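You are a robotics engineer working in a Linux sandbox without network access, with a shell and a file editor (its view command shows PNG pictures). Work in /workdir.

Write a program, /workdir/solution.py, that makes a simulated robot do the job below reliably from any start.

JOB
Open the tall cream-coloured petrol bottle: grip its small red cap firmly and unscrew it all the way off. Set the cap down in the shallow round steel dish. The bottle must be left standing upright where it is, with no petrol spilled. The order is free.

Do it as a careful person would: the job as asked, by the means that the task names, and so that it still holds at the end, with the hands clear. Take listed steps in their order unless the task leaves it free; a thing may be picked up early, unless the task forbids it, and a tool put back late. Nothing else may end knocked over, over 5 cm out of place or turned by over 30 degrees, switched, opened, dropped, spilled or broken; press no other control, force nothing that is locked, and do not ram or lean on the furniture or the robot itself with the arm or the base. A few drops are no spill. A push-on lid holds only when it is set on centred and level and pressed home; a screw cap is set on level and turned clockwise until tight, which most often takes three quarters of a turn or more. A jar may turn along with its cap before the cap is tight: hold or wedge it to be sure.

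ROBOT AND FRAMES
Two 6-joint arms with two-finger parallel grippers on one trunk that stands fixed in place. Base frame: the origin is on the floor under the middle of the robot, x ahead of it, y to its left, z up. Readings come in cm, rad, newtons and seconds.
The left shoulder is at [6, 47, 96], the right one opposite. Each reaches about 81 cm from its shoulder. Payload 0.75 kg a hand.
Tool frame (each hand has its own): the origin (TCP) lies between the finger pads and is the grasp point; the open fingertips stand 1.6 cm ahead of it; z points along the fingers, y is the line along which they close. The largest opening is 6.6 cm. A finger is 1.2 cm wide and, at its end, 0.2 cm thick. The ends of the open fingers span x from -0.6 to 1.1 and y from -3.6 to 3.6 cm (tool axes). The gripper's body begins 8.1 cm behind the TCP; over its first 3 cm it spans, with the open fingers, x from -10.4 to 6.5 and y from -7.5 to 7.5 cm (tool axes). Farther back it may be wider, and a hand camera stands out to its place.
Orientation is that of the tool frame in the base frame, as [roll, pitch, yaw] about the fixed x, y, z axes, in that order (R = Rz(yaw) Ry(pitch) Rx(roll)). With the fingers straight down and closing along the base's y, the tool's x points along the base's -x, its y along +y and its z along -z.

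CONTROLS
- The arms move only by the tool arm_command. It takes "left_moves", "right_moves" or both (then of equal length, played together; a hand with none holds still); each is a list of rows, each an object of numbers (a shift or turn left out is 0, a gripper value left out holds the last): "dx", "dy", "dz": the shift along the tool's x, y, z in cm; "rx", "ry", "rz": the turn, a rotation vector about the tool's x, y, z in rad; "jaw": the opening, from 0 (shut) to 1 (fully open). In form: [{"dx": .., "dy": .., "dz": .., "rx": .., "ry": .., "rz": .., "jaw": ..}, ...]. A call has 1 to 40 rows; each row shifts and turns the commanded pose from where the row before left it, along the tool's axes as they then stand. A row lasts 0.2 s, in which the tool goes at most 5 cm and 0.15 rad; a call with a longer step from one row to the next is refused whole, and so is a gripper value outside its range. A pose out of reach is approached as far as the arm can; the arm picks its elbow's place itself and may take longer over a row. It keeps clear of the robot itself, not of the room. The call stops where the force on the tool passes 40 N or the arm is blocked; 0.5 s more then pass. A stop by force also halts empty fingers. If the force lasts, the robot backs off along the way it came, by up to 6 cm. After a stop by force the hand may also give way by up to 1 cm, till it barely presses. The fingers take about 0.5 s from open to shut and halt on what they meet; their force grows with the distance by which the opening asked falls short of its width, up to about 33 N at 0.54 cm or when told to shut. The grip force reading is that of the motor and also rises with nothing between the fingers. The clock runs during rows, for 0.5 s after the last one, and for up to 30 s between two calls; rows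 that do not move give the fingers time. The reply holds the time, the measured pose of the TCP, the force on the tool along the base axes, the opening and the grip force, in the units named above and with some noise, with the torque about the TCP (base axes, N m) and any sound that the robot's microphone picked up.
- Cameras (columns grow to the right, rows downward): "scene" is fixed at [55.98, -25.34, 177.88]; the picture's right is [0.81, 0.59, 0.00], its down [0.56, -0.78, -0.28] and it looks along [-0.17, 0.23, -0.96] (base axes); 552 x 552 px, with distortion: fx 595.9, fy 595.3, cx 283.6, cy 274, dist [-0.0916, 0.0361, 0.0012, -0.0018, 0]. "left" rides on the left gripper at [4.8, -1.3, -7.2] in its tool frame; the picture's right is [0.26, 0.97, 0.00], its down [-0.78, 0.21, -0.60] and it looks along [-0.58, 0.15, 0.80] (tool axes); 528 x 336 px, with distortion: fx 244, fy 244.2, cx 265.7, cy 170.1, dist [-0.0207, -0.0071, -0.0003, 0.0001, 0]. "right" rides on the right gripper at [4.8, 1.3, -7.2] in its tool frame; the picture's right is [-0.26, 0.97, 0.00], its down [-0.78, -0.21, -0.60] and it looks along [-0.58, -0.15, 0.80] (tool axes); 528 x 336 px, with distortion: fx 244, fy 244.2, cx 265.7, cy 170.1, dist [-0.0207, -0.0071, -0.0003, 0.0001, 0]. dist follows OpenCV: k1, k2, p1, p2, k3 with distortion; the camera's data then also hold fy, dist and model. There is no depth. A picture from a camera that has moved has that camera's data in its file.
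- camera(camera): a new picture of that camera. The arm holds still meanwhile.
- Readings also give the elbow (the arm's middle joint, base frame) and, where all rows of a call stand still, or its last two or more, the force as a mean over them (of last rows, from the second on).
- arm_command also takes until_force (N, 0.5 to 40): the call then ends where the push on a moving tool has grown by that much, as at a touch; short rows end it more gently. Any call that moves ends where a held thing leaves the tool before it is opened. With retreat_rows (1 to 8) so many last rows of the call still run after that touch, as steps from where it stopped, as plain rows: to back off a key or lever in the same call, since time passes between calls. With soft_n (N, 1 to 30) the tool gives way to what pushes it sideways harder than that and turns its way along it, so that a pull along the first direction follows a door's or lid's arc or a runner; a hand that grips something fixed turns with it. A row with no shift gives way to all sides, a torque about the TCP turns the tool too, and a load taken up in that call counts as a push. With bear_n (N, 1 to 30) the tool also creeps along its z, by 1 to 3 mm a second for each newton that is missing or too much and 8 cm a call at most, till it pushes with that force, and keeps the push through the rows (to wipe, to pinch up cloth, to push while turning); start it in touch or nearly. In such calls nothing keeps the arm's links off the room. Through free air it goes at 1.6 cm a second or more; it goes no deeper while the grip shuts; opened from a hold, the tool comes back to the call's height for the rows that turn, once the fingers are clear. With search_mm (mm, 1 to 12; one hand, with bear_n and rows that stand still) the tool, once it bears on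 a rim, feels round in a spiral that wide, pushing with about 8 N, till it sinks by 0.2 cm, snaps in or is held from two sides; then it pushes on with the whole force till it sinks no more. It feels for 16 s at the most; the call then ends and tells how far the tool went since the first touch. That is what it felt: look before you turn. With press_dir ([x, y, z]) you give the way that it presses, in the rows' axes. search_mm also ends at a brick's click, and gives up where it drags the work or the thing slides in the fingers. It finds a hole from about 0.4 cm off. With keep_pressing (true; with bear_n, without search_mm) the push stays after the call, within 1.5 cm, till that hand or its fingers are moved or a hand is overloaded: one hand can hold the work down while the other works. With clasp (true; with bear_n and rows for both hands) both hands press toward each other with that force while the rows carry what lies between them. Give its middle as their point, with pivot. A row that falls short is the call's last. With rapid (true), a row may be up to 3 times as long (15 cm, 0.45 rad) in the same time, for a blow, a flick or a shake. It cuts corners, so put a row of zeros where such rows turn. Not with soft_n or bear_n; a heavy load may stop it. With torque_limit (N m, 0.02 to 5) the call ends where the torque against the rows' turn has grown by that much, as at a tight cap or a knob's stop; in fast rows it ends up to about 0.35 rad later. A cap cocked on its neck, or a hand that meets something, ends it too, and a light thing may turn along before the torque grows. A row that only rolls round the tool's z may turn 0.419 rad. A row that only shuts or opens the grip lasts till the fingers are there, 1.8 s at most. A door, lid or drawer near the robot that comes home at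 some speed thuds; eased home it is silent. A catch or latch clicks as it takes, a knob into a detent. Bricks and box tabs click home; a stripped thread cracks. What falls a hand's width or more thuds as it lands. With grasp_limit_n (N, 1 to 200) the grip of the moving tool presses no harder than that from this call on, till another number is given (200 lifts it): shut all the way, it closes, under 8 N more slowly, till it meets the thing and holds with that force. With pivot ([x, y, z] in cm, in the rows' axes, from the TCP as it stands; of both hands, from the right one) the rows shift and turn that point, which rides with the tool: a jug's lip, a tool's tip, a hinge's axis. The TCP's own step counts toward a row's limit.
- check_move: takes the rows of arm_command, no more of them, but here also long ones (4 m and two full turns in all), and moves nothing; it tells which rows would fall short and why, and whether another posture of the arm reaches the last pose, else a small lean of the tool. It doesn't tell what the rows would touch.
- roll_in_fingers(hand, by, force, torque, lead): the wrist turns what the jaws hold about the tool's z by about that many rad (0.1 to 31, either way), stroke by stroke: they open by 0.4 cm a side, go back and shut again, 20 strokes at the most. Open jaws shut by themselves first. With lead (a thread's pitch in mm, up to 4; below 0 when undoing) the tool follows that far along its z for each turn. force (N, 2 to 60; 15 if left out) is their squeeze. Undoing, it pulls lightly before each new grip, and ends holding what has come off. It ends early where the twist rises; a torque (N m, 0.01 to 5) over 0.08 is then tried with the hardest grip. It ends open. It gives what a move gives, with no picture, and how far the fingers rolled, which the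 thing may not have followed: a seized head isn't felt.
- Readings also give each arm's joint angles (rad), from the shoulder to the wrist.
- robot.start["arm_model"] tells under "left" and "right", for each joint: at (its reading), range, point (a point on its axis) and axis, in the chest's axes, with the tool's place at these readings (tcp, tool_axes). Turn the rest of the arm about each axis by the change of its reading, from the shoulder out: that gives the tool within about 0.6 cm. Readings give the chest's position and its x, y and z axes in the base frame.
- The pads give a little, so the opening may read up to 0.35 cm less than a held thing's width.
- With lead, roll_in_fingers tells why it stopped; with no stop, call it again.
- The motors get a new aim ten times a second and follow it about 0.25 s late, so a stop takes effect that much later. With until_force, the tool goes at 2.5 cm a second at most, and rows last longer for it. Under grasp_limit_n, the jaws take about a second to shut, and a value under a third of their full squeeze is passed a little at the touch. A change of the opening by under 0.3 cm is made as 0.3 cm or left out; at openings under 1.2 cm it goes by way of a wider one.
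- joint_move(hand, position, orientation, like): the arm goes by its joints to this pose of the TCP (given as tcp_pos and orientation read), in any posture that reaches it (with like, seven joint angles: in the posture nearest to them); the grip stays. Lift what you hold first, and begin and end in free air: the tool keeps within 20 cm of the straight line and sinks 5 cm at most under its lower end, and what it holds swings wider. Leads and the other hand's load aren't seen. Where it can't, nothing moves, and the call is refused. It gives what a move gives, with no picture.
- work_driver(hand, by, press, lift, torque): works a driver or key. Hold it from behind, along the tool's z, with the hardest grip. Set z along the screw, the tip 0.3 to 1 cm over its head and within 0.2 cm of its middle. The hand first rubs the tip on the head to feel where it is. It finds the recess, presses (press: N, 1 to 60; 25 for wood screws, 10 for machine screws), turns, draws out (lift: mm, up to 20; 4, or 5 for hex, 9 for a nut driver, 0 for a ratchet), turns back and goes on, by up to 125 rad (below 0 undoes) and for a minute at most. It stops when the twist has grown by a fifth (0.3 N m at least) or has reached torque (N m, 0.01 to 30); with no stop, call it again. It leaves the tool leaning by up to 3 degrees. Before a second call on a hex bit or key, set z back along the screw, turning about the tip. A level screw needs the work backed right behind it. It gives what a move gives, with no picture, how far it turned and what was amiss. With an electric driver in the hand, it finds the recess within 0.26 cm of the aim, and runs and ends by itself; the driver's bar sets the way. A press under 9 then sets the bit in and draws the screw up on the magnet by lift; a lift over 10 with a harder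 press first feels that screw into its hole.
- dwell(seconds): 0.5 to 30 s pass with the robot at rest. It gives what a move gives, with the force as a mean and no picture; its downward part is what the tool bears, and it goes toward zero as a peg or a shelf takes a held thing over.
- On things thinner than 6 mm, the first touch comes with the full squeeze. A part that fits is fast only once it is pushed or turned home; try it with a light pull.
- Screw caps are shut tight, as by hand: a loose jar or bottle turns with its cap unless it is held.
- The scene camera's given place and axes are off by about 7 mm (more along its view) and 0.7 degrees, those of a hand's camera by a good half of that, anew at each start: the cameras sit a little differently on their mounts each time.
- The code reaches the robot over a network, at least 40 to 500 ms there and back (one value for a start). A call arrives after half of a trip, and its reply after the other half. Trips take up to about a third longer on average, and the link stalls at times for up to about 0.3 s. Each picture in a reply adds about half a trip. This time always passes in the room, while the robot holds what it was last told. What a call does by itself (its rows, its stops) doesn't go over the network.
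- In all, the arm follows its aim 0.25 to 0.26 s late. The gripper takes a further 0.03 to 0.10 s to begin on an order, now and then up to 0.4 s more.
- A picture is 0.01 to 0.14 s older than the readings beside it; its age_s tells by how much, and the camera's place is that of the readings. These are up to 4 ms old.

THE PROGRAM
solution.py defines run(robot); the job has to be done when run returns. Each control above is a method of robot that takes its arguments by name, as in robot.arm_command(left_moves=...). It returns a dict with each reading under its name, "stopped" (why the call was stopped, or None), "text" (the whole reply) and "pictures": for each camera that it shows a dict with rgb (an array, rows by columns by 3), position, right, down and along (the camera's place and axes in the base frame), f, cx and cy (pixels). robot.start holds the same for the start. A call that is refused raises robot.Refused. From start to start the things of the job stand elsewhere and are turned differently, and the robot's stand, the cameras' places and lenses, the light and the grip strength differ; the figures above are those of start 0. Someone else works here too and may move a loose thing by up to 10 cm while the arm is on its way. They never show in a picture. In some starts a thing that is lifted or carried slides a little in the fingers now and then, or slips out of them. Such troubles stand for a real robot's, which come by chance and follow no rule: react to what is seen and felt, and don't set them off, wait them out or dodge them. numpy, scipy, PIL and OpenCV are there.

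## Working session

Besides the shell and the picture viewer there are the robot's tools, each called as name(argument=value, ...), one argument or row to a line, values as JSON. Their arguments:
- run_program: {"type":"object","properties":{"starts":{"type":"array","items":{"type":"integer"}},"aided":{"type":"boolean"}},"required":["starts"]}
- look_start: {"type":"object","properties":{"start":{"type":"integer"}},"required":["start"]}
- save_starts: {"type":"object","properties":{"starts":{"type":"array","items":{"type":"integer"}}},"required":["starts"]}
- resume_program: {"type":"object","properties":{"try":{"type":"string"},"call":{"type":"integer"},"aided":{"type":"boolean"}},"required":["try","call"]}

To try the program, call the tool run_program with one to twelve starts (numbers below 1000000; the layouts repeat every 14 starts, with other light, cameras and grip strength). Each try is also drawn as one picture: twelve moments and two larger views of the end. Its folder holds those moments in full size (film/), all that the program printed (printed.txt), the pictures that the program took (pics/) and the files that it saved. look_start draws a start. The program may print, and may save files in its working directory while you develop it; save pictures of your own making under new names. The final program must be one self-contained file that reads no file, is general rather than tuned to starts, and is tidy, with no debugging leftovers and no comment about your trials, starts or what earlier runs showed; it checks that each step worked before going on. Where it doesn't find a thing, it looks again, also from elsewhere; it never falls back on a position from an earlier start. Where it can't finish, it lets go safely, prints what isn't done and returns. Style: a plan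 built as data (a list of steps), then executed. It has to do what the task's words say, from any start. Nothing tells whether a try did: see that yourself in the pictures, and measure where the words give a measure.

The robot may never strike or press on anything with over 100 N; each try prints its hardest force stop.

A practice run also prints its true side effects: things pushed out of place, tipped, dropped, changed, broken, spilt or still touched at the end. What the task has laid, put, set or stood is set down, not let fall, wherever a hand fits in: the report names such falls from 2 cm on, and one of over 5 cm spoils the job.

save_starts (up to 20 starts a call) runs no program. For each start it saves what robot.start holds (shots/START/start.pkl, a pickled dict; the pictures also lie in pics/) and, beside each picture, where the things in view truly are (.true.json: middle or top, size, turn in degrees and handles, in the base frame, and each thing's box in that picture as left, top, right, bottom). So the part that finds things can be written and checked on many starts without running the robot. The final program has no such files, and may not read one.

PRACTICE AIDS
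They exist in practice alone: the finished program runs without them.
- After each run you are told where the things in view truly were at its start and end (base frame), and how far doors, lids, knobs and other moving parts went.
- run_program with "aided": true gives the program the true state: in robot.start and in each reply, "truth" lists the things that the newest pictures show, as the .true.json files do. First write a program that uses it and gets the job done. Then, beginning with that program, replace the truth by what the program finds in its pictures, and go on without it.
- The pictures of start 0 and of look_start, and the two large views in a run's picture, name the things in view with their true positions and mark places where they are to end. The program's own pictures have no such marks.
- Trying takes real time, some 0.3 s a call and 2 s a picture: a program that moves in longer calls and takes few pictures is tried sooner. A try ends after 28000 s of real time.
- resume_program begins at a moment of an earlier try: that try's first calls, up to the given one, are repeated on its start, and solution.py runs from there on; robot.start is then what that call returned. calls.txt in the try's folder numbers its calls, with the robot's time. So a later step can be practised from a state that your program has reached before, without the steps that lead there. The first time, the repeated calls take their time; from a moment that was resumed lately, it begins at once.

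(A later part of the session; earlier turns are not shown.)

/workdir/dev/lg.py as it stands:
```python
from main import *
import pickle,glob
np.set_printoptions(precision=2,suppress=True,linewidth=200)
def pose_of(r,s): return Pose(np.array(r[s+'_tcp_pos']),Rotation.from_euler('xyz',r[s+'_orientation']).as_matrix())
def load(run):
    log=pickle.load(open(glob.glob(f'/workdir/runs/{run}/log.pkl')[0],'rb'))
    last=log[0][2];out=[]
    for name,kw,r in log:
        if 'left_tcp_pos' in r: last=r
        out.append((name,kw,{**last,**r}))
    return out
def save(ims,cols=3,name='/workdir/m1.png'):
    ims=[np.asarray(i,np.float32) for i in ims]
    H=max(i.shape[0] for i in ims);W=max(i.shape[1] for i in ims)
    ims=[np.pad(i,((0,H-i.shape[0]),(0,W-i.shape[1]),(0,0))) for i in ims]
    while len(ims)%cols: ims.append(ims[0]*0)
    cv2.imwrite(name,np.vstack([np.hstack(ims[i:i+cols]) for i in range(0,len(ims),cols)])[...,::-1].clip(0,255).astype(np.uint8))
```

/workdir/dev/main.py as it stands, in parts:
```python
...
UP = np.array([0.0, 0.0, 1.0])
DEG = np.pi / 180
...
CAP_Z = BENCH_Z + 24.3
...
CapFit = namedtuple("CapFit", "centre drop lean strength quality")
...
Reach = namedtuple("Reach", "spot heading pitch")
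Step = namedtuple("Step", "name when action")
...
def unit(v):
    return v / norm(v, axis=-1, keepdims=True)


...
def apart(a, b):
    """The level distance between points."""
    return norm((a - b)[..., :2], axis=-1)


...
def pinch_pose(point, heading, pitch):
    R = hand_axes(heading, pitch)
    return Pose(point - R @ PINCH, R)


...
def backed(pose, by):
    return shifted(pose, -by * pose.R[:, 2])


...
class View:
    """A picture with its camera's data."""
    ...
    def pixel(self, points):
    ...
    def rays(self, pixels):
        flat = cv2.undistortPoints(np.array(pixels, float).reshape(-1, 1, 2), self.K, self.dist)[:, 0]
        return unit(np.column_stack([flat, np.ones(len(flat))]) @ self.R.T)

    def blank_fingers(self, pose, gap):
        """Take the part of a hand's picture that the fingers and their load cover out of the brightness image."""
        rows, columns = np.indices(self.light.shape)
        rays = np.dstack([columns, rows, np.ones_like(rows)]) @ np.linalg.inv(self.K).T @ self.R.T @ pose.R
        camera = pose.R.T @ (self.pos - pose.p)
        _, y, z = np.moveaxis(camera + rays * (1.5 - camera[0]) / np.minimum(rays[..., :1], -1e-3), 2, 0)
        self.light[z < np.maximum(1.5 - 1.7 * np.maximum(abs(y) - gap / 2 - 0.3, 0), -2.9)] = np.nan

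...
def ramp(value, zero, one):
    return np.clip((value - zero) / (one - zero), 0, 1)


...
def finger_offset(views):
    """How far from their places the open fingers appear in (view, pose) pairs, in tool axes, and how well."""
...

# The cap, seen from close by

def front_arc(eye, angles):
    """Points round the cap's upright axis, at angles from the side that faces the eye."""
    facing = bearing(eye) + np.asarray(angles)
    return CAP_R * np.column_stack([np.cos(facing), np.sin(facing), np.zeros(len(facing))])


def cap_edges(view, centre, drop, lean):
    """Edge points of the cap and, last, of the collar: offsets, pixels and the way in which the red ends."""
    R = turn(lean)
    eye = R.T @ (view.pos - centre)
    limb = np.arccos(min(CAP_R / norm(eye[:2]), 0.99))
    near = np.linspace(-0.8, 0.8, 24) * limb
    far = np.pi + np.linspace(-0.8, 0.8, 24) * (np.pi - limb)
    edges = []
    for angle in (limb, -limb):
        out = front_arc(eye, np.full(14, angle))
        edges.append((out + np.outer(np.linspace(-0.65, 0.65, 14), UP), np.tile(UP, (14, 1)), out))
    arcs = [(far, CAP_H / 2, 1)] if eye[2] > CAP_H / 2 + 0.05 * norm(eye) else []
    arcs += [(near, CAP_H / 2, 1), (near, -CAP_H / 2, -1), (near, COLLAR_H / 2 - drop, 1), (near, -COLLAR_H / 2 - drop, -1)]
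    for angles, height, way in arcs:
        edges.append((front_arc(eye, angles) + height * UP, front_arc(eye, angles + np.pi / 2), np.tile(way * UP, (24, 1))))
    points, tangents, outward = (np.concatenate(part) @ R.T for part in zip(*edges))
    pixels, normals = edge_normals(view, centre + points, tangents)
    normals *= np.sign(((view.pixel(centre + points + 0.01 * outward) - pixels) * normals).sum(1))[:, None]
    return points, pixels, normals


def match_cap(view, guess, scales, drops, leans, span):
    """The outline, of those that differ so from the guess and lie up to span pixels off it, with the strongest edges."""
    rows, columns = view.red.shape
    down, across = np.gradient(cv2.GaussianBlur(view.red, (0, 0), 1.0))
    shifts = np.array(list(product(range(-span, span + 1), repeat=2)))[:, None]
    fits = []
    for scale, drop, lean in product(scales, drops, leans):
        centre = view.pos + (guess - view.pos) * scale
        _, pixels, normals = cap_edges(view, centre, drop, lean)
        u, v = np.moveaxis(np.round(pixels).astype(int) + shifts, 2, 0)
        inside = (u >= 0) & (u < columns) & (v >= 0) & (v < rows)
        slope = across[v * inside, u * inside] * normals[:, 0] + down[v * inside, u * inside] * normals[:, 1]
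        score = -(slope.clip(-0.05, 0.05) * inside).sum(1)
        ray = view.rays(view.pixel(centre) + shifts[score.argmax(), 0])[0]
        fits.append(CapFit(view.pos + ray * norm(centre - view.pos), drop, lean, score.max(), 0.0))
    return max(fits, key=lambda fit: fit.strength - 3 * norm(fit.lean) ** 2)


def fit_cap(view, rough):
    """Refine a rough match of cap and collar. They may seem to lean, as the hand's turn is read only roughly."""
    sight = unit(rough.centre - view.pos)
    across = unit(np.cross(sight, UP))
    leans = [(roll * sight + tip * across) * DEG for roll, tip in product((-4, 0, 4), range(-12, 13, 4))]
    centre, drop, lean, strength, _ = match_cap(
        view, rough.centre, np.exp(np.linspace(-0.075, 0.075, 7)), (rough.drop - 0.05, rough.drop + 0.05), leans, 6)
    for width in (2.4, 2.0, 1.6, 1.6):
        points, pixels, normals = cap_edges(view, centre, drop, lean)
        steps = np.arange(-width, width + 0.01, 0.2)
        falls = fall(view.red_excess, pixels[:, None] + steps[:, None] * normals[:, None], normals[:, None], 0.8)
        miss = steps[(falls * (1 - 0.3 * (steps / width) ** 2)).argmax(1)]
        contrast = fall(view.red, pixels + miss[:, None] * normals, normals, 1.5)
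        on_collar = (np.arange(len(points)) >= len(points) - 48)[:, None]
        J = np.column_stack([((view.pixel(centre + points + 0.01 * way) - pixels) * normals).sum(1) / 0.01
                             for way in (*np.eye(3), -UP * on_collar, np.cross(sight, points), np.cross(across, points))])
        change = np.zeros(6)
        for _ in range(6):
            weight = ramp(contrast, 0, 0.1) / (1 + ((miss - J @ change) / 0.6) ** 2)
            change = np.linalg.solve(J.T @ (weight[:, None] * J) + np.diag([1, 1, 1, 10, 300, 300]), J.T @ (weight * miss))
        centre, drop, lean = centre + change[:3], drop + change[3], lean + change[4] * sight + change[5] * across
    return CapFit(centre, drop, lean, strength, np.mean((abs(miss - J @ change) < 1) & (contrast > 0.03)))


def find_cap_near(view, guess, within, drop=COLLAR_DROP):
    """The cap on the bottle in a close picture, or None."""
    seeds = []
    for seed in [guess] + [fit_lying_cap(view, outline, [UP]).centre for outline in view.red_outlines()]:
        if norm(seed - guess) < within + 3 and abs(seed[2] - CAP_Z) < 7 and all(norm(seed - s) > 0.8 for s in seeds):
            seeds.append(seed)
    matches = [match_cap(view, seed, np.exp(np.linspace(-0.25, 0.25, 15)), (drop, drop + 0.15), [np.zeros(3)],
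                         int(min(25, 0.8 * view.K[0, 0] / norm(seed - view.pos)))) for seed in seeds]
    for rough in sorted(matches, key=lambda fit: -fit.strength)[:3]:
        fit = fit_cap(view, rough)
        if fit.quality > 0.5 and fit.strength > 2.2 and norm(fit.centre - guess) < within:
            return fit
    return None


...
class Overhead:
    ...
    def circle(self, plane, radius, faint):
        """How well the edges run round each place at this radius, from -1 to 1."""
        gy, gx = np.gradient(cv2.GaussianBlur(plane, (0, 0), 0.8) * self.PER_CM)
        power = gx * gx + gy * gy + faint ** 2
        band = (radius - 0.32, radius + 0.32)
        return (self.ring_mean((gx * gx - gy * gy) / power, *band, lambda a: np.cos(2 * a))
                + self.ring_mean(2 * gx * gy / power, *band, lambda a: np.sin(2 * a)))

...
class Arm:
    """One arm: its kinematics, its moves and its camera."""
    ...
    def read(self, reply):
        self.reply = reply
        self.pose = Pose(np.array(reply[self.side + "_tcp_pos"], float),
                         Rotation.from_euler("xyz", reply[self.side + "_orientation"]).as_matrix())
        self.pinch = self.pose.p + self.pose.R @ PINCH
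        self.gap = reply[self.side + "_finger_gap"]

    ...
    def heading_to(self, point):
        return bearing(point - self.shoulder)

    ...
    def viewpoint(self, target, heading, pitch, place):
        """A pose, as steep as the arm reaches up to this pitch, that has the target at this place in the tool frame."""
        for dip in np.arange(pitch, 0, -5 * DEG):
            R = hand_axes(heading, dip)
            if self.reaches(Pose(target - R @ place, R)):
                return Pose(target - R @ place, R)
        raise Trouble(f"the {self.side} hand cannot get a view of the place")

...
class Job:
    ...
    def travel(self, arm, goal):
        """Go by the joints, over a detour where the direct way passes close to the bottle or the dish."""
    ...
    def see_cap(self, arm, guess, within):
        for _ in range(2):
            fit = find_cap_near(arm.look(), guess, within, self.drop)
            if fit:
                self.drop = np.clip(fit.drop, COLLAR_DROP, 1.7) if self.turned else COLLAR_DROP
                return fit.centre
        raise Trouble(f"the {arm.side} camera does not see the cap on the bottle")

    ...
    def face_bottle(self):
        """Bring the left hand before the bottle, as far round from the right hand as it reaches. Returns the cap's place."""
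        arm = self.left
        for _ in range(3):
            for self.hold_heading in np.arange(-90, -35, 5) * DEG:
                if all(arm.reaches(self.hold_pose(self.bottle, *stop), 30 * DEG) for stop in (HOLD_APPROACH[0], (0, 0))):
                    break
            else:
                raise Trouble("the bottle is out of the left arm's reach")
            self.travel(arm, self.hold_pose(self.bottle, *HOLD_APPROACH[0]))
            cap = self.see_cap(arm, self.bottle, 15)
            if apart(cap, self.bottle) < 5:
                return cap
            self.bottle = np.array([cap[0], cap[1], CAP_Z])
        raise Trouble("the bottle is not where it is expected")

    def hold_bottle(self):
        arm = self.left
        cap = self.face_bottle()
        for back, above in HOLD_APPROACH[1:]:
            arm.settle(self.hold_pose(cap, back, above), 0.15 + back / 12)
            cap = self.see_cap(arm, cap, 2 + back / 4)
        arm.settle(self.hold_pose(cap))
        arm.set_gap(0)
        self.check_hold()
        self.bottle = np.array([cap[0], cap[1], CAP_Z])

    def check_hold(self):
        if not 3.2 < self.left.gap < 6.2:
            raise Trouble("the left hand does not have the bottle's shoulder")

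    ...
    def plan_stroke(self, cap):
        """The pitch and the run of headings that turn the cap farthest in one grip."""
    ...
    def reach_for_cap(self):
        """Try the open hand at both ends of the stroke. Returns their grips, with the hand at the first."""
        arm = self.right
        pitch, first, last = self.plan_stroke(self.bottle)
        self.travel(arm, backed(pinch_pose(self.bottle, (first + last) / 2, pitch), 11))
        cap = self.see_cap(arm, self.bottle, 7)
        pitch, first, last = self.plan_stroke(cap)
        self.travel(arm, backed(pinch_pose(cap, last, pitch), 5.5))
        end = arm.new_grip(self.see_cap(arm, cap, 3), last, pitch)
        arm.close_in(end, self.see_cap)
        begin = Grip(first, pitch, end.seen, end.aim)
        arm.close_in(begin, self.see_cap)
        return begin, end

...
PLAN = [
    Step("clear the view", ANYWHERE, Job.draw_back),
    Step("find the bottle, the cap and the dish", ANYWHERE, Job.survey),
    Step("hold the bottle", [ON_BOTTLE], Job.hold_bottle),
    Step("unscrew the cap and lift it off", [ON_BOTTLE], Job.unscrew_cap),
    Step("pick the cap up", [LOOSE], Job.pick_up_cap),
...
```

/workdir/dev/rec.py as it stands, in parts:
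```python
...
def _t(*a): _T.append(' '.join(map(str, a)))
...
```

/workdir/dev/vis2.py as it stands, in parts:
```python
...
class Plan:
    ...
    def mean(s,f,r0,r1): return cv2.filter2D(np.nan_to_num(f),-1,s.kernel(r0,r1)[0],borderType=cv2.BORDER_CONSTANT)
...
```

```bash
cd /workdir/runs && sed -n '/STEP unscrew/,/TROUBLE/p' 012_start25/trace.txt | head -90 | cut -c1-220; grep -h -E "STOP|out of reach|slid|slip|sound|heard" 01[12]*/trace.txt | cut -c1-260
```

```text
STEP unscrew the cap and lift it off | cap on the bottle
    plan_stroke [ 0.   63.41 81.41] dist 76.2
      #20 t=38.5 r n=38 p=[43.69, 6.37, 102.12] F=18 gap=6.6 
      #21 pic right {'pet': ([45.0, 15.4, 90.4], -80.0, 0), 'lid': ([45.0, 15.4, 102.4], -80.0, 0)}
    find_cap_near ([ 44.65  18.92 103.33], 1.33, [0.07 0.06 0.02], 4.33, 0.79)
    plan_stroke [15.   49.62 69.62] dist 76.4
      #22 t=43.7 r n=16 p=[42.8, 13.69, 104.37] F=19 gap=6.6 
      #23 pic right 
    find_cap_near ([ 46.59  18.1  102.16], 1.36, [ 0.    0.12 -0.  ], 3.08, 0.70)
      #24 t=49.3 r n=15 p=[46.83, 18.02, 102.53] F=28 gap=6.6 
      #25 pic right 
    find_cap_near None
      #26 pic right 
    find_cap_near None
TROUBLE Trouble('the right camera does not see the cap on the bottle')
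STEP unscrew the cap and lift it off | cap on the bottle
    plan_stroke [ 0.   63.39 81.39] dist 76.3
      #49 t=110.4 r n=38 p=[43.81, 6.3, 102.17] F=17 gap=6.6 
      #50 pic right {'pet': ([45.0, 15.4, 90.4], -80.0, 0), 'lid': ([45.0, 15.4, 102.4], -80.0, 0)}
    find_cap_near ([ 44.27  15.72 102.19], 1.22, [-0.    0.12  0.04], 4.88, 0.97)
    plan_stroke [20.   32.62 84.62] dist 73.5
      #51 t=115.6 r n=17 p=[43.78, 10.46, 103.91] F=21 gap=6.6 
      #52 pic right {'lid': ([45.0, 15.4, 102.3], -80.0, 0)}
    find_cap_near ([ 44.75  15.59 102.18], 1.20, [0.01 0.11 0.  ], 6.10, 1.00)
      #53 t=120.1 r n=14 p=[44.99, 15.47, 102.42] F=32 gap=6.6 
      #54 pic right 
    find_cap_near ([ 44.66  16.76 102.71], 1.30, [0.07 0.08 0.02], 4.30, 0.76)
      #55 t=124.2 r n=11 p=[44.68, 16.79, 103.13] F=31 gap=6.6 
      #56 pic right 
    find_cap_near ([ 44.6   15.6  102.22], 1.21, [-0.04  0.12  0.02], 4.93, 0.94)
      #57 t=129.2 r n=11 p=[44.62, 15.52, 102.63] F=32 gap=6.6 
      #58 pic right {'lid': ([45.0, 15.4, 102.4], -80.0, 0)}
    find_cap_near ([ 44.66  15.61 102.22], 1.24, [-0.04  0.12  0.03], 5.44, 0.94)
    close_in miss [-0.05 -0.03  0.03] lag [-0.3   0.11  0.87]
      #59 t=135.2 r n=20 p=[44.24, 15.76, 102.73] F=31 gap=6.6 
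      #60 pic right {'lid': ([45.0, 15.5, 102.4], -80.0, 0)}
    find_cap_near ([ 44.47  15.85 102.64], 1.24, [0.09 0.09 0.04], 4.82, 0.92)
      #61 t=139.6 r n=10 p=[44.49, 15.76, 103.13] F=32 gap=6.6 
      #62 pic right {'lid': ([45.0, 15.4, 102.4], -80.0, 0)}
    find_cap_near ([ 44.43  15.83 102.67], 1.23, [0.09 0.08 0.03], 4.69, 0.94)
    close_in miss [ 0.03  0.1  -0.05] lag [0.02 0.01 0.75]
      #63 t=142.6 r n=3 p=[44.39, 15.84, 103.16] F=29 gap=3.22 
      #64 t=147.2 r n=19 p=[44.63, 15.64, 102.76] F=28 gap=3.18 
      #65 t=148.8 r n=3 p=[44.63, 15.66, 102.74] F=7 gap=6.58 
      #66 t=153.6 r n=20 p=[44.39, 15.86, 103.21] F=16 gap=6.58 
      #67 pic right {'lid': ([45.0, 15.5, 102.4], -28.0, 0)}
    find_cap_near ([ 44.46  15.88 102.7 ], 1.29, [0.08 0.1  0.03], 4.95, 0.93)
    close_in miss [ 0.05 -0.01  0.04] lag [ 0.01 -0.04  0.66]
      #68 t=156.4 r n=3 p=[44.4, 15.86, 103.21] F=3 gap=3.24 
      #69 t=161.0 r n=19 p=[44.68, 15.68, 102.83] F=13 gap=3.22 
      #70 t=162.6 r n=3 p=[44.69, 15.73, 102.94] F=10 gap=6.6 
      #71 t=167.5 r n=20 p=[44.27, 15.92, 103.04] F=32 gap=6.6 
      #72 pic right {'lid': ([45.0, 15.5, 102.5], 24.0, 0)}
    find_cap_near ([ 44.44  15.83 102.73], 1.36, [0.08 0.1  0.03], 4.68, 0.93)
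    close_in miss [-0.14 -0.16 -0.  ] lag [ 0.15 -0.1   0.77]
      #73 t=170.6 r n=3 p=[44.38, 15.84, 103.06] F=31 gap=3.22 
      #74 t=175.2 r n=19 p=[44.67, 15.59, 102.69] F=33 gap=3.22 
      #75 t=176.8 r n=3 p=[44.62, 15.68, 102.88] F=31 gap=6.6 
      #76 t=181.7 r n=20 p=[44.46, 15.89, 103.29] F=32 gap=6.6 
      #77 pic right {'lid': ([45.0, 15.5, 102.5], 77.0, 0)}
    find_cap_near ([ 44.45  15.86 102.83], 1.40, [0.08 0.09 0.03], 4.93, 0.90)
    close_in miss [ 0.04 -0.02 -0.06] lag [ 0.09 -0.17  0.65]
      #78 t=184.5 r n=3 p=[44.49, 15.95, 103.29] F=14 gap=3.2 
      #79 t=189.2 r n=19 p=[44.67, 15.71, 102.93] F=28 gap=3.19 
      #80 t=190.8 r n=3 p=[44.56, 15.75, 102.99] F=32 gap=6.58 
      #81 t=195.7 r n=20 p=[44.41, 15.87, 103.26] F=32 gap=6.58 
      #82 pic right {'lid': ([45.0, 15.4, 102.6], 128.0, 0)}
    find_cap_near ([ 44.46  15.82 102.85], 1.45, [0.09 0.09 0.03], 4.90, 0.91)
    close_in miss [-0.02 -0.06 -0.04] lag [ 0.09 -0.2   0.67]
      #83 t=198.5 r n=3 p=[44.42, 15.87, 103.26] F=11 gap=3.22 
      #84 t=203.1 r n=19 p=[44.67, 15.63, 102.9] F=32 gap=3.19 
      #85 t=204.9 r n=5 p=[44.72, 15.68, 102.92] F=39 gap=3.18 
      #86 t=206.7 r n=5 p=[44.76, 15.77, 102.9] F=28 gap=3.17 
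    lift_cap False turned 260
      #87 t=208.3 r n=3 p=[44.66, 15.76, 102.15] F=19 gap=6.58 
      #88 t=213.2 r n=20 p=[44.46, 15.76, 103.36] F=32 gap=6.58 
      #89 pic right {'lid': ([45.0, 15.4, 102.6], -180.0, 0)}
    find_cap_near ([ 44.49  15.86 102.95], 1.51, [0.09 0.09 0.03], 4.90, 0.94)
    close_in miss [-0.04  0.07  0.02] lag [ 0.04 -0.16  0.6 ]
      #90 t=216.0 r n=3 p=[44.38, 15.84, 103.34] F=14 gap=3.22 
      #91 t=220.6 r n=19 p=[44.56, 15.66, 103.1] F=30 gap=3.14 
      #92 t=222.4 r n=5 p=[44.66, 15.76, 104.98] F=33 gap=3.14 
      #93 pic right {'lid': ([45.0, 15.6, 104.8], -129.0, 1)}
    bare_neck 2.32
      #94 t=224.4 r n=4 p=[44.65, 15.79, 106.14] F=14 gap=3.14 
      #95 pic right {'lid': ([45.0, 15.6, 105.9], -129.0, 1)}
    bare_neck 2.60
      #96 t=227.6 r n=10 p=[51.76, 10.83, 105.56] F=15 gap=3.14 
    lift_cap True turned 312
STEP set the cap down in the dish | cap in the hand
      #47 t=107.7 r n=5 p=[31.95, 17.96, 103.34] F=17 gap=3.17 STOP stopped in row 5 (right hand): the force on the tool passed its limit at 40 N (the readings are from after the stop); the commanded pose is now the me
      #55 t=126.7 r n=5 p=[46.93, 13.99, 102.84] F=31 gap=3.1 STOP stopped in row 5 (right hand): the force on the tool passed its limit at 40 N (the readings are from after the stop); the commanded pose is now the me
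```

```bash
cd /workdir/dev && cat > ov.py <<'E'
from lg import *
import main as M
def arms_of(L):
    class R: start=L[0][2]
    A={s:M.Arm(R,s) for s in('left','right')}
    for s,a in A.items():
        r=next(r for n,kw,r in L if n=='camera' and kw['camera']==s)
        off,sc=M.finger_offset([a.first_view,(M.View(r['pictures'][s]),pose_of(r,s))]); a.camera_offset=off if sc>0.25 else np.zeros(3)
    return A
def view_of(L,A,i):
    n,kw,r=L[i];s=kw['camera'];v=M.View(r['pictures'][s]);p=pose_of(r,s)
    v.pos=v.pos-p.R@A[s].camera_offset;v.blank_fingers(p,r[s+'_finger_gap']);return v
def draw(v,fits,centre,half=60,z=4,img=None):
    u,w=v.pixel(np.array(centre,float)).astype(int)
    src=v.rgb if img is None else np.dstack([img]*3)
    pad=np.pad(src,((200,200),(200,200),(0,0)))
    im=cv2.resize(pad[w+200-half:w+200+half,u+200-half:u+200+half],None,fx=z,fy=z,interpolation=cv2.INTER_CUBIC).copy()
    for f,c in zip(fits,((0,255,0),(0,128,255),(255,255,0))):
        if f is None: continue
        for p in M.cap_edges(v,f.centre,f.drop,f.lean)[1]:
            cv2.circle(im,tuple(((p-[u-half,w-half]+0.5)*z-0.5).astype(int).tolist()),1,c,-1)
    return im
E
cat > t19.py <<'E'
from ov import *
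L=load('012_start25');A=arms_of(L);ims=[]
for i,g in((21,[45.5,17,102.3]),(23,[44.65,18.92,103.33]),(54,[44.75,15.59,102.18])):
    v=view_of(L,A,i);f=find_cap_near(v,np.array(g),7);print(f)
    ims.append(draw(v,[f],f.centre));
for i,g in((21,[45.5,17,102.3]),(23,[44.65,18.92,103.33]),(54,[44.75,15.59,102.18])):
    v=view_of(L,A,i);f=find_cap_near(v,np.array(g),7)
    ims.append(draw(v,[],f.centre,img=v.red*500));
save(ims,3)
E
python t19.py; head -42 /workdir/runs/012_start25/trace.txt | cut -c1-200
```

```text
CapFit(centre=array([ 44.65,  18.92, 103.33]), drop=np.float64(1.3251395125056673), lean=array([0.07, 0.06, 0.02]), strength=np.float64(4.325311202057721), quality=np.float64(0.7903225806451613))
CapFit(centre=array([ 44.51,  15.64, 102.25]), drop=np.float64(1.2048214322336361), lean=array([0.03, 0.11, 0.01]), strength=np.float64(5.638581319476146), quality=np.float64(1.0))
CapFit(centre=array([ 44.66,  16.76, 102.71]), drop=np.float64(1.302333497965005), lean=array([0.07, 0.08, 0.02]), strength=np.float64(4.289847519802066), quality=np.float64(0.7661290322580645))
STEP clear the view | cap on the bottle
      #1 pic right {'pet': ([44.9, 15.4, 90.4], -80.0, 0), 'lid': ([44.9, 15.4, 102.3], -80.0, 0), 'scr': ([36.1, -11.5, 80.1], 7.0, 0)}
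    finger_offset ([ 0.    0.35 -0.82], 0.82)
      #2 t=3.9 l n=12 p=[30.42, 47.06, 115.76] F=15 gap=6.6 
      #3 pic left 
    finger_offset ([-0.39  0.22 -0.02], 0.81)
STEP find the bottle, the cap and the dish | cap on the bottle
      #4 pic scene 
    find_dish ([ 36.75 -12.    79.4 ], 0.74)
    find_capped_bottle ([ 45.25  15.   102.3 ], 0.92)
STEP hold the bottle | cap on the bottle
      #5 t=10.5 l n=22 p=[45.21, 27.95, 105.74] F=6 gap=6.6 
      #6 pic left 
    find_cap_near ([ 47.09  16.81 105.09], 1.24, [-0.06  0.03  0.01], 5.74, 0.88)
      #7 t=13.3 l n=4 p=[46.81, 26.92, 105.16] F=16 gap=6.6 
      #8 pic left 
    find_cap_near ([ 47.04  16.91 105.1 ], 1.23, [-0.06  0.04  0.01], 5.87, 0.86)
      #9 t=16.4 l n=5 p=[46.78, 23.45, 103.68] F=14 gap=6.6 
      #10 pic left 
    find_cap_near ([ 47.09  16.99 104.78], 1.22, [-0.08  0.04  0.01], 5.75, 0.86)
      #11 t=19.3 l n=5 p=[46.91, 20.11, 102.53] F=15 gap=6.6 
      #12 pic left 
    find_cap_near ([ 47.08  17.13 104.48], 1.21, [-0.08  0.04  0.01], 5.62, 0.84)
      #13 t=22.1 l n=4 p=[46.91, 17.22, 101.83] F=15 gap=6.6 
      #14 t=23.3 l n=2 p=[47.08, 17.12, 101.59] F=16 gap=6.6 
      #15 pic left 
    find_cap_near ([ 47.07  17.22 104.25], 1.18, [-0.09  0.04  0.  ], 5.41, 0.77)
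      #16 t=26.1 l n=3 p=[47.07, 17.12, 100.73] F=7 gap=6.6 
      #17 t=27.2 l n=2 p=[47.07, 17.09, 100.23] F=6 gap=6.6 
      #18 t=28.5 l n=2 p=[47.06, 17.26, 100.08] F=6 gap=6.6 
      #19 t=30.1 l n=3 p=[47.01, 17.29, 100.11] F=6 gap=4.88 
STEP unscrew the cap and lift it off | cap on the bottle
    plan_stroke [ 0.   63.41 81.41] dist 76.2
      #20 t=38.5 r n=38 p=[43.69, 6.37, 102.12] F=18 gap=6.6 
      #21 pic right {'pet': ([45.0, 15.4, 90.4], -80.0, 0), 'lid': ([45.0, 15.4, 102.4], -80.0, 0)}
    find_cap_near ([ 44.65  18.92 103.33], 1.33, [0.07 0.06 0.02], 4.33, 0.79)
    plan_stroke [15.   49.62 69.62] dist 76.4
      #22 t=43.7 r n=16 p=[42.8, 13.69, 104.37] F=19 gap=6.6 
      #23 pic right 
    find_cap_near ([ 46.59  18.1  102.16], 1.36, [ 0.    0.12 -0.  ], 3.08, 0.70)
      #24 t=49.3 r n=15 p=[46.83, 18.02, 102.53] F=28 gap=6.6 
      #25 pic right 
```

View /workdir/m1.png

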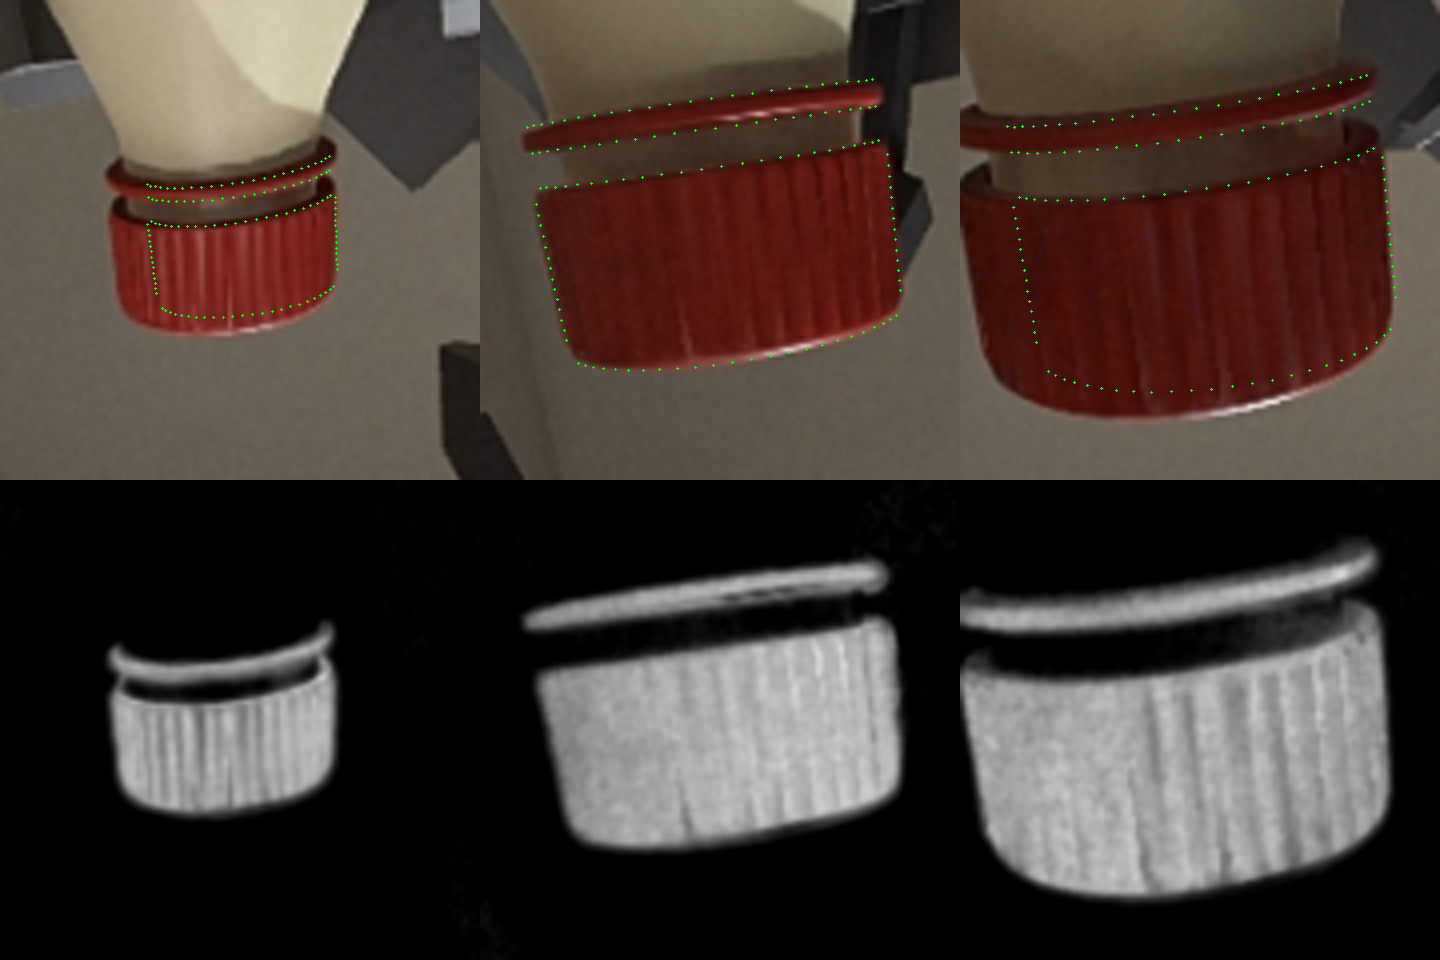

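```bash
cd /workdir/dev && nproc && cat > mkbench.py <<'E'
from ov import *
import os,re,sys
from multiprocessing import Pool
def one(d):
    L=load(os.path.basename(d));A=arms_of(L);out=[];last=None
    for line in open(d+'/trace.txt'):
        m=re.match(r'\s+#(\d+) pic (left|right)',line)
        if m: last=int(m.group(1))
        m=re.match(r'\s+find_cap_near \(\[(.*?)\], ([\d.]+),',line)
        if m:
            n,kw,r=L[last];s=kw['camera']
            pic=dict(r['pictures'][s]);p=pose_of(r,s)
            pic['position']=np.array(pic['position'])-p.R@A[s].camera_offset
            out.append(dict(run=os.path.basename(d),i=last,side=s,pic=pic,pose=tuple(p),gap=r[s+'_finger_gap'],ref=np.array(m.group(1).split(),float),drop=float(m.group(2))))
    return out
ds=sorted(d for p in sys.argv[1:] for d in glob.glob('/workdir/runs/'+p))
with Pool() as P: B=sum(P.map(one,ds),[])
print(len(B));pickle.dump(B,open('bench.pkl','wb'))
E
OMP_NUM_THREADS=1 python mkbench.py '009*' '010*' '011*' '012*'
cat > bench.py <<'E'
import sys,importlib,pickle,time,numpy as np
from multiprocessing import Pool
np.set_printoptions(precision=2,suppress=True,linewidth=200)
M=importlib.import_module(sys.argv[1]);B=pickle.load(open('bench.pkl','rb'))[::int(sys.argv[2])]
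M.cv2.setNumThreads(1)
def one(k):
    b=B[k];v=M.View(b['pic']);rng=np.random.default_rng(k);t=time.process_time()
    d=np.linalg.norm(b['ref']-v.pos)
    g=b['ref']+M.unit(rng.normal(size=3))*min(3,d/4)
    f=M.find_cap_near(v,g,7,min(max(b['drop']-0.05,1.2),1.5))
    return (np.linalg.norm(f.centre-b['ref']),f.strength,f.quality,d,time.process_time()-t) if f else (99,0,0,d,time.process_time()-t)
with Pool() as P: R=np.array(P.map(one,range(len(B))))
for b,r in zip(B,R):
    if r[0]>0.02*r[3]+0.05: print(b['run'],b['i'],b['side'],r)
ok=R[:,0]<99
print(len(B),'median err',np.median(R[:,0]),'strength pct',np.percentile(R[ok,1],[0,1,5,50]),'quality',np.percentile(R[ok,2],[0,1,5,50]),'time',R[:,4].mean())
E
OMP_NUM_THREADS=1 timeout 550 python bench.py main 1
```

```text
2
612
012_start25 21 right [ 0.78  4.31  0.74 19.69  0.29]
012_start25 23 right [ 3.22  5.6   0.99 13.24  0.42]
012_start25 54 right [0.77 4.24 0.73 9.27 0.59]
012_start25 60 right [2.89 4.43 0.68 8.26 0.67]
012_start25 67 right [2.13 4.58 0.79 7.98 0.59]
612 median err 0.005368816334325748 strength pct [4.24 4.64 5.23 5.85] quality [0.66 0.68 0.74 0.93] time 0.5350184557091503
```

```bash
cd /workdir/dev && python - <<'E'
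s=open('main.py').read()
def rep(a,b):
    global s
    assert s.count(a)==1,(s.count(a),a)
    s=s.replace(a,b)
a=s.index('def match_cap(');b=s.index('def fit_cap(')
s=s[:a]+'''def match_cap(view, guess, scales, drops, leans, span):
    """The best outline of those that differ so from the guess and lie up to span pixels off it.

    A good outline has strong edges, and no red beside the cap's two sides.
    """
    rows, columns = view.red.shape
    red = cv2.GaussianBlur(view.red, (0, 0), 1.0)
    down, across = np.gradient(red)
    shifts = np.array(list(product(range(-span, span + 1), repeat=2)))[:, None]

    def at(image, pixels):
        u, v = np.moveaxis(np.round(pixels).astype(int) + shifts, 2, 0)
        return image[v.clip(0, rows - 1), u.clip(0, columns - 1)]

    fits = []
    for scale, drop, lean in product(scales, drops, leans):
        centre = view.pos + (guess - view.pos) * scale
        _, pixels, normals = cap_edges(view, centre, drop, lean)
        slope = at(across, pixels) * normals[:, 0] + at(down, pixels) * normals[:, 1]
        beside = at(red, (pixels + 4 * normals)[:2 * SIDE_POINTS])
        score = -slope.clip(-0.05, 0.05).sum(1) - 0.1 * ramp(beside, 0.08, 0.2).sum(1)
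        ray = view.rays(view.pixel(centre) + shifts[score.argmax(), 0])[0]
        fits.append(CapFit(view.pos + ray * norm(centre - view.pos), drop, lean, score.max(), 0.0))
    return max(fits, key=lambda fit: fit.strength - 3 * norm(fit.lean) ** 2)


'''+s[b:]
rep('''        out = front_arc(eye, np.full(14, angle))
        edges.append((out + np.outer(np.linspace(-0.65, 0.65, 14), UP), np.tile(UP, (14, 1)), out))''',
'''        out = front_arc(eye, np.full(SIDE_POINTS, angle))
        edges.append((out + np.outer(np.linspace(-0.65, 0.65, SIDE_POINTS), UP), np.tile(UP, (SIDE_POINTS, 1)), out))''')
rep('''# The cap, seen from close by

''','''# The cap, seen from close by

SIDE_POINTS, ARC_POINTS = 14, 24


''')
rep('near = np.linspace(-0.8, 0.8, 24) * limb','near = np.linspace(-0.8, 0.8, ARC_POINTS) * limb')
rep('far = np.pi + np.linspace(-0.8, 0.8, 24)','far = np.pi + np.linspace(-0.8, 0.8, ARC_POINTS)')
rep('''        edges.append((front_arc(eye, angles) + height * UP, front_arc(eye, angles + np.pi / 2), np.tile(way * UP, (24, 1))))''',
'''        edges.append((front_arc(eye, angles) + height * UP, front_arc(eye, angles + np.pi / 2),
                      np.tile(way * UP, (ARC_POINTS, 1))))''')
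rep('len(points) - 48','len(points) - 2 * ARC_POINTS')
rep('''"""Edge points of the cap and, last, of the collar:''','''"""Edge points of the cap's sides, of its rims and of the collar:''')
rep('''    for rough in sorted(matches, key=lambda fit: -fit.strength)[:3]:
        fit = fit_cap(view, rough)
        if fit.quality > 0.5 and fit.strength > 2.2 and norm(fit.centre - guess) < within:
            return fit
    return None
''','''    fits = [fit_cap(view, rough) for rough in sorted(matches, key=lambda fit: -fit.strength)[:3]]
    best = max(fits, key=lambda fit: fit.strength, default=None)
    return best if best and best.quality > 0.5 and best.strength > 3 and norm(best.centre - guess) < within else None
''')
open('main.py','w').write(s)
E
OMP_NUM_THREADS=1 timeout 570 python bench.py main 1
```

```text
012_start25 21 right [ 3.45  5.67  0.94 19.69  0.93]
012_start25 23 right [ 3.22  5.58  0.99 13.24  1.13]
012_start25 54 right [1.22 5.36 0.92 9.27 1.36]
612 median err 0.00555983945057208 strength pct [4.46 4.78 5.27 5.85] quality [0.66 0.68 0.74 0.93] time 1.2792467268006538
```

```bash
cd /workdir/dev && python - <<'E'
s=open('main.py').read()
def rep(a,b):
    global s
    assert s.count(a)==1,(s.count(a),a)
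    s=s.replace(a,b)
rep('''        self.check_hold()
        self.bottle = np.array([cap[0], cap[1], CAP_Z])

''','''        self.check_hold()

''')
rep('''        pitch, first, last = self.plan_stroke(self.bottle)
        self.travel(arm, backed(pinch_pose(self.bottle, (first + last) / 2, pitch), 11))
        cap = self.see_cap(arm, self.bottle, 7)
''','''        self.travel(arm, arm.viewpoint(self.bottle, arm.heading_to(self.bottle), 25 * DEG, [0, 0, 12]))
        cap = self.see_cap(arm, self.bottle, 8)
''')
rep('''            if apart(cap, self.bottle) < 5:
                return cap
            self.bottle = np.array([cap[0], cap[1], CAP_Z])
''','''            shift = (cap - self.bottle) * [1, 1, 0]
            if norm(shift) < 5:
                self.bottle = self.bottle + shift / 2
                return cap
            self.bottle = self.bottle + shift
''')
open('main.py','w').write(s)
E
cat > t20.py <<'E'
from ov import *
for run,i in (('008_start5',26),('008_start7',7),('008_start11',17)):
    L=load(run);A=arms_of(L);v=view_of(L,A,i)
    t={x['name']:x for x in L[i][2]['truth']}
    print(run,t.get('lid',{}).get('centre'),find_cap_near(v,np.array(t['lid']['centre']),7))
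E
python t20.py; grep -n "def _meddle" -A3 rec.py
```

```text
008_start5 [46.2, 12.5, 102.4] CapFit(centre=array([ 45.37,  13.31, 101.5 ]), drop=np.float64(1.2101062686782036), lean=array([-0.06, -0.1 , -0.01]), strength=np.float64(5.463487117526975), quality=np.float64(0.9758064516129032))
008_start7 [49.1, 9.7, 102.3] CapFit(centre=array([46.6 ,  7.62, 98.14]), drop=np.float64(1.322587256720524), lean=array([0.13, 0.02, 0.02]), strength=np.float64(4.5698881284308674), quality=np.float64(0.6756756756756757))
008_start11 [44.9, 15.4, 102.3] CapFit(centre=array([ 47.07,  17.24, 104.29]), drop=np.float64(1.179088955117239), lean=array([-0.1 ,  0.06,  0.01]), strength=np.float64(5.122745761891874), quality=np.float64(0.7567567567567568))
26:def _meddle(s, name, kw):
27-    return kw
28-def _fmt(x):
29-    if isinstance(x, tuple): return '(' + ', '.join(_fmt(i) for i in x) + ')'
```

```bash
cd /workdir/dev && cat > meddle.py <<'E'

# ---- development fault injection
import os as _os, re as _re, inspect as _in
_S = {'n': 0, 'done': False}
def _scenario(s):
    if 'sc' not in _S:
        t = {x['name']: x['centre'] for x in s.start['truth']}
        b = t['petrol bottle']
        lay = int(np.argmin([abs(b[0] - x) + abs(b[1] - y) for x, y in _LAY]))
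        _S['sc'] = _SC.get(lay, ''); print('scenario', lay, _S['sc'])
    return _S['sc']
_LAY = [(53.7, .6), (44.2, -2.9), (36, 21.6), (41.4, 3.7), (37.2, 8), (46.3, 12.5), (45.1, 10.8), (49.1, 9.7), (51.2, -3), (32, 18.2), (50.9, 9.5), (44.9, 15.4), (46.8, 13.7), (46.3, 5.9)]
def _meddle(s, name, kw):
    sc = _scenario(s)
    st = [f.function for f in _in.stack(0)]
    if name != 'arm_command' or _S['done'] or not sc or sc[0] != 'drop': return kw
    if all(f in st for f in sc[1]):
        _S['n'] += 1
        if _S['n'] == sc[2]:
            _S['done'] = True
            key = next(iter(kw)); rows = [dict(r) for r in kw[key]]
            k = min(int(sc[3] * len(rows)), len(rows) - 1)
            rows[k]['jaw'] = 0.75
            rows = rows[:k + 1] + [{}, {}, {}, {'jaw': 0.0}] + rows[k + 1:] + [{}, {}]
            _t('MEDDLE drop at row', k)
            return {key: rows[:40]}
    return kw
def _wrap_step(i, after):
    st = PLAN[i]
    def act(job):
        st.action(job); after(job)
    PLAN[i] = Step(st.name, st.when, act)
def _shift(job):
    sc = _S.get('sc')
    if sc and sc[0] in ('bottle', 'dish') and not _S['done']:
        _S['done'] = True
        setattr(job, sc[0], getattr(job, sc[0]) + [*sc[1], 0]); _t('MEDDLE', sc)
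_wrap_step(1, _shift)
_pd = Job.put_down
def _put_down(job, arm, reach):
    sc = _S.get('sc')
    if sc and sc[0] == 'put' and not _S['done']:
        _S['done'] = True; _t('MEDDLE', sc)
        reach = Reach(reach.spot + [*sc[1], 0], reach.heading, reach.pitch)
    return _pd(job, arm, reach)
Job.put_down = _put_down
E
cat > sc.py <<'E'
_SC = {0: ('drop', ['lift_cap', 'move'], 3, 0.6),
       1: ('drop', ['place_cap', 'travel'], 1, 0.3),
       2: ('drop', ['place_cap', 'travel'], 1, 0.1),
       3: ('drop', ['put_down', 'travel'], 1, 0.0),
       4: ('drop', ['lift_cap', 'move'], 1, 0.0),
       5: ('bottle', (8, 5)),
       6: ('dish', (7, 7)),
       7: ('bottle', (-9, 3)),
       8: ('put', (-10, 0)),
       9: ('drop', ['place_cap', 'travel'], 1, 0.6),
       10: ('bottle', (0, -10)),
       11: ('put', (6, 3)),
       12: ('dish', (0, -10)),
       13: ('bottle', (0, 10))}
E
cat main.py rec.py meddle.py sc.py > ../solution.py
```

```text
(no output)
```

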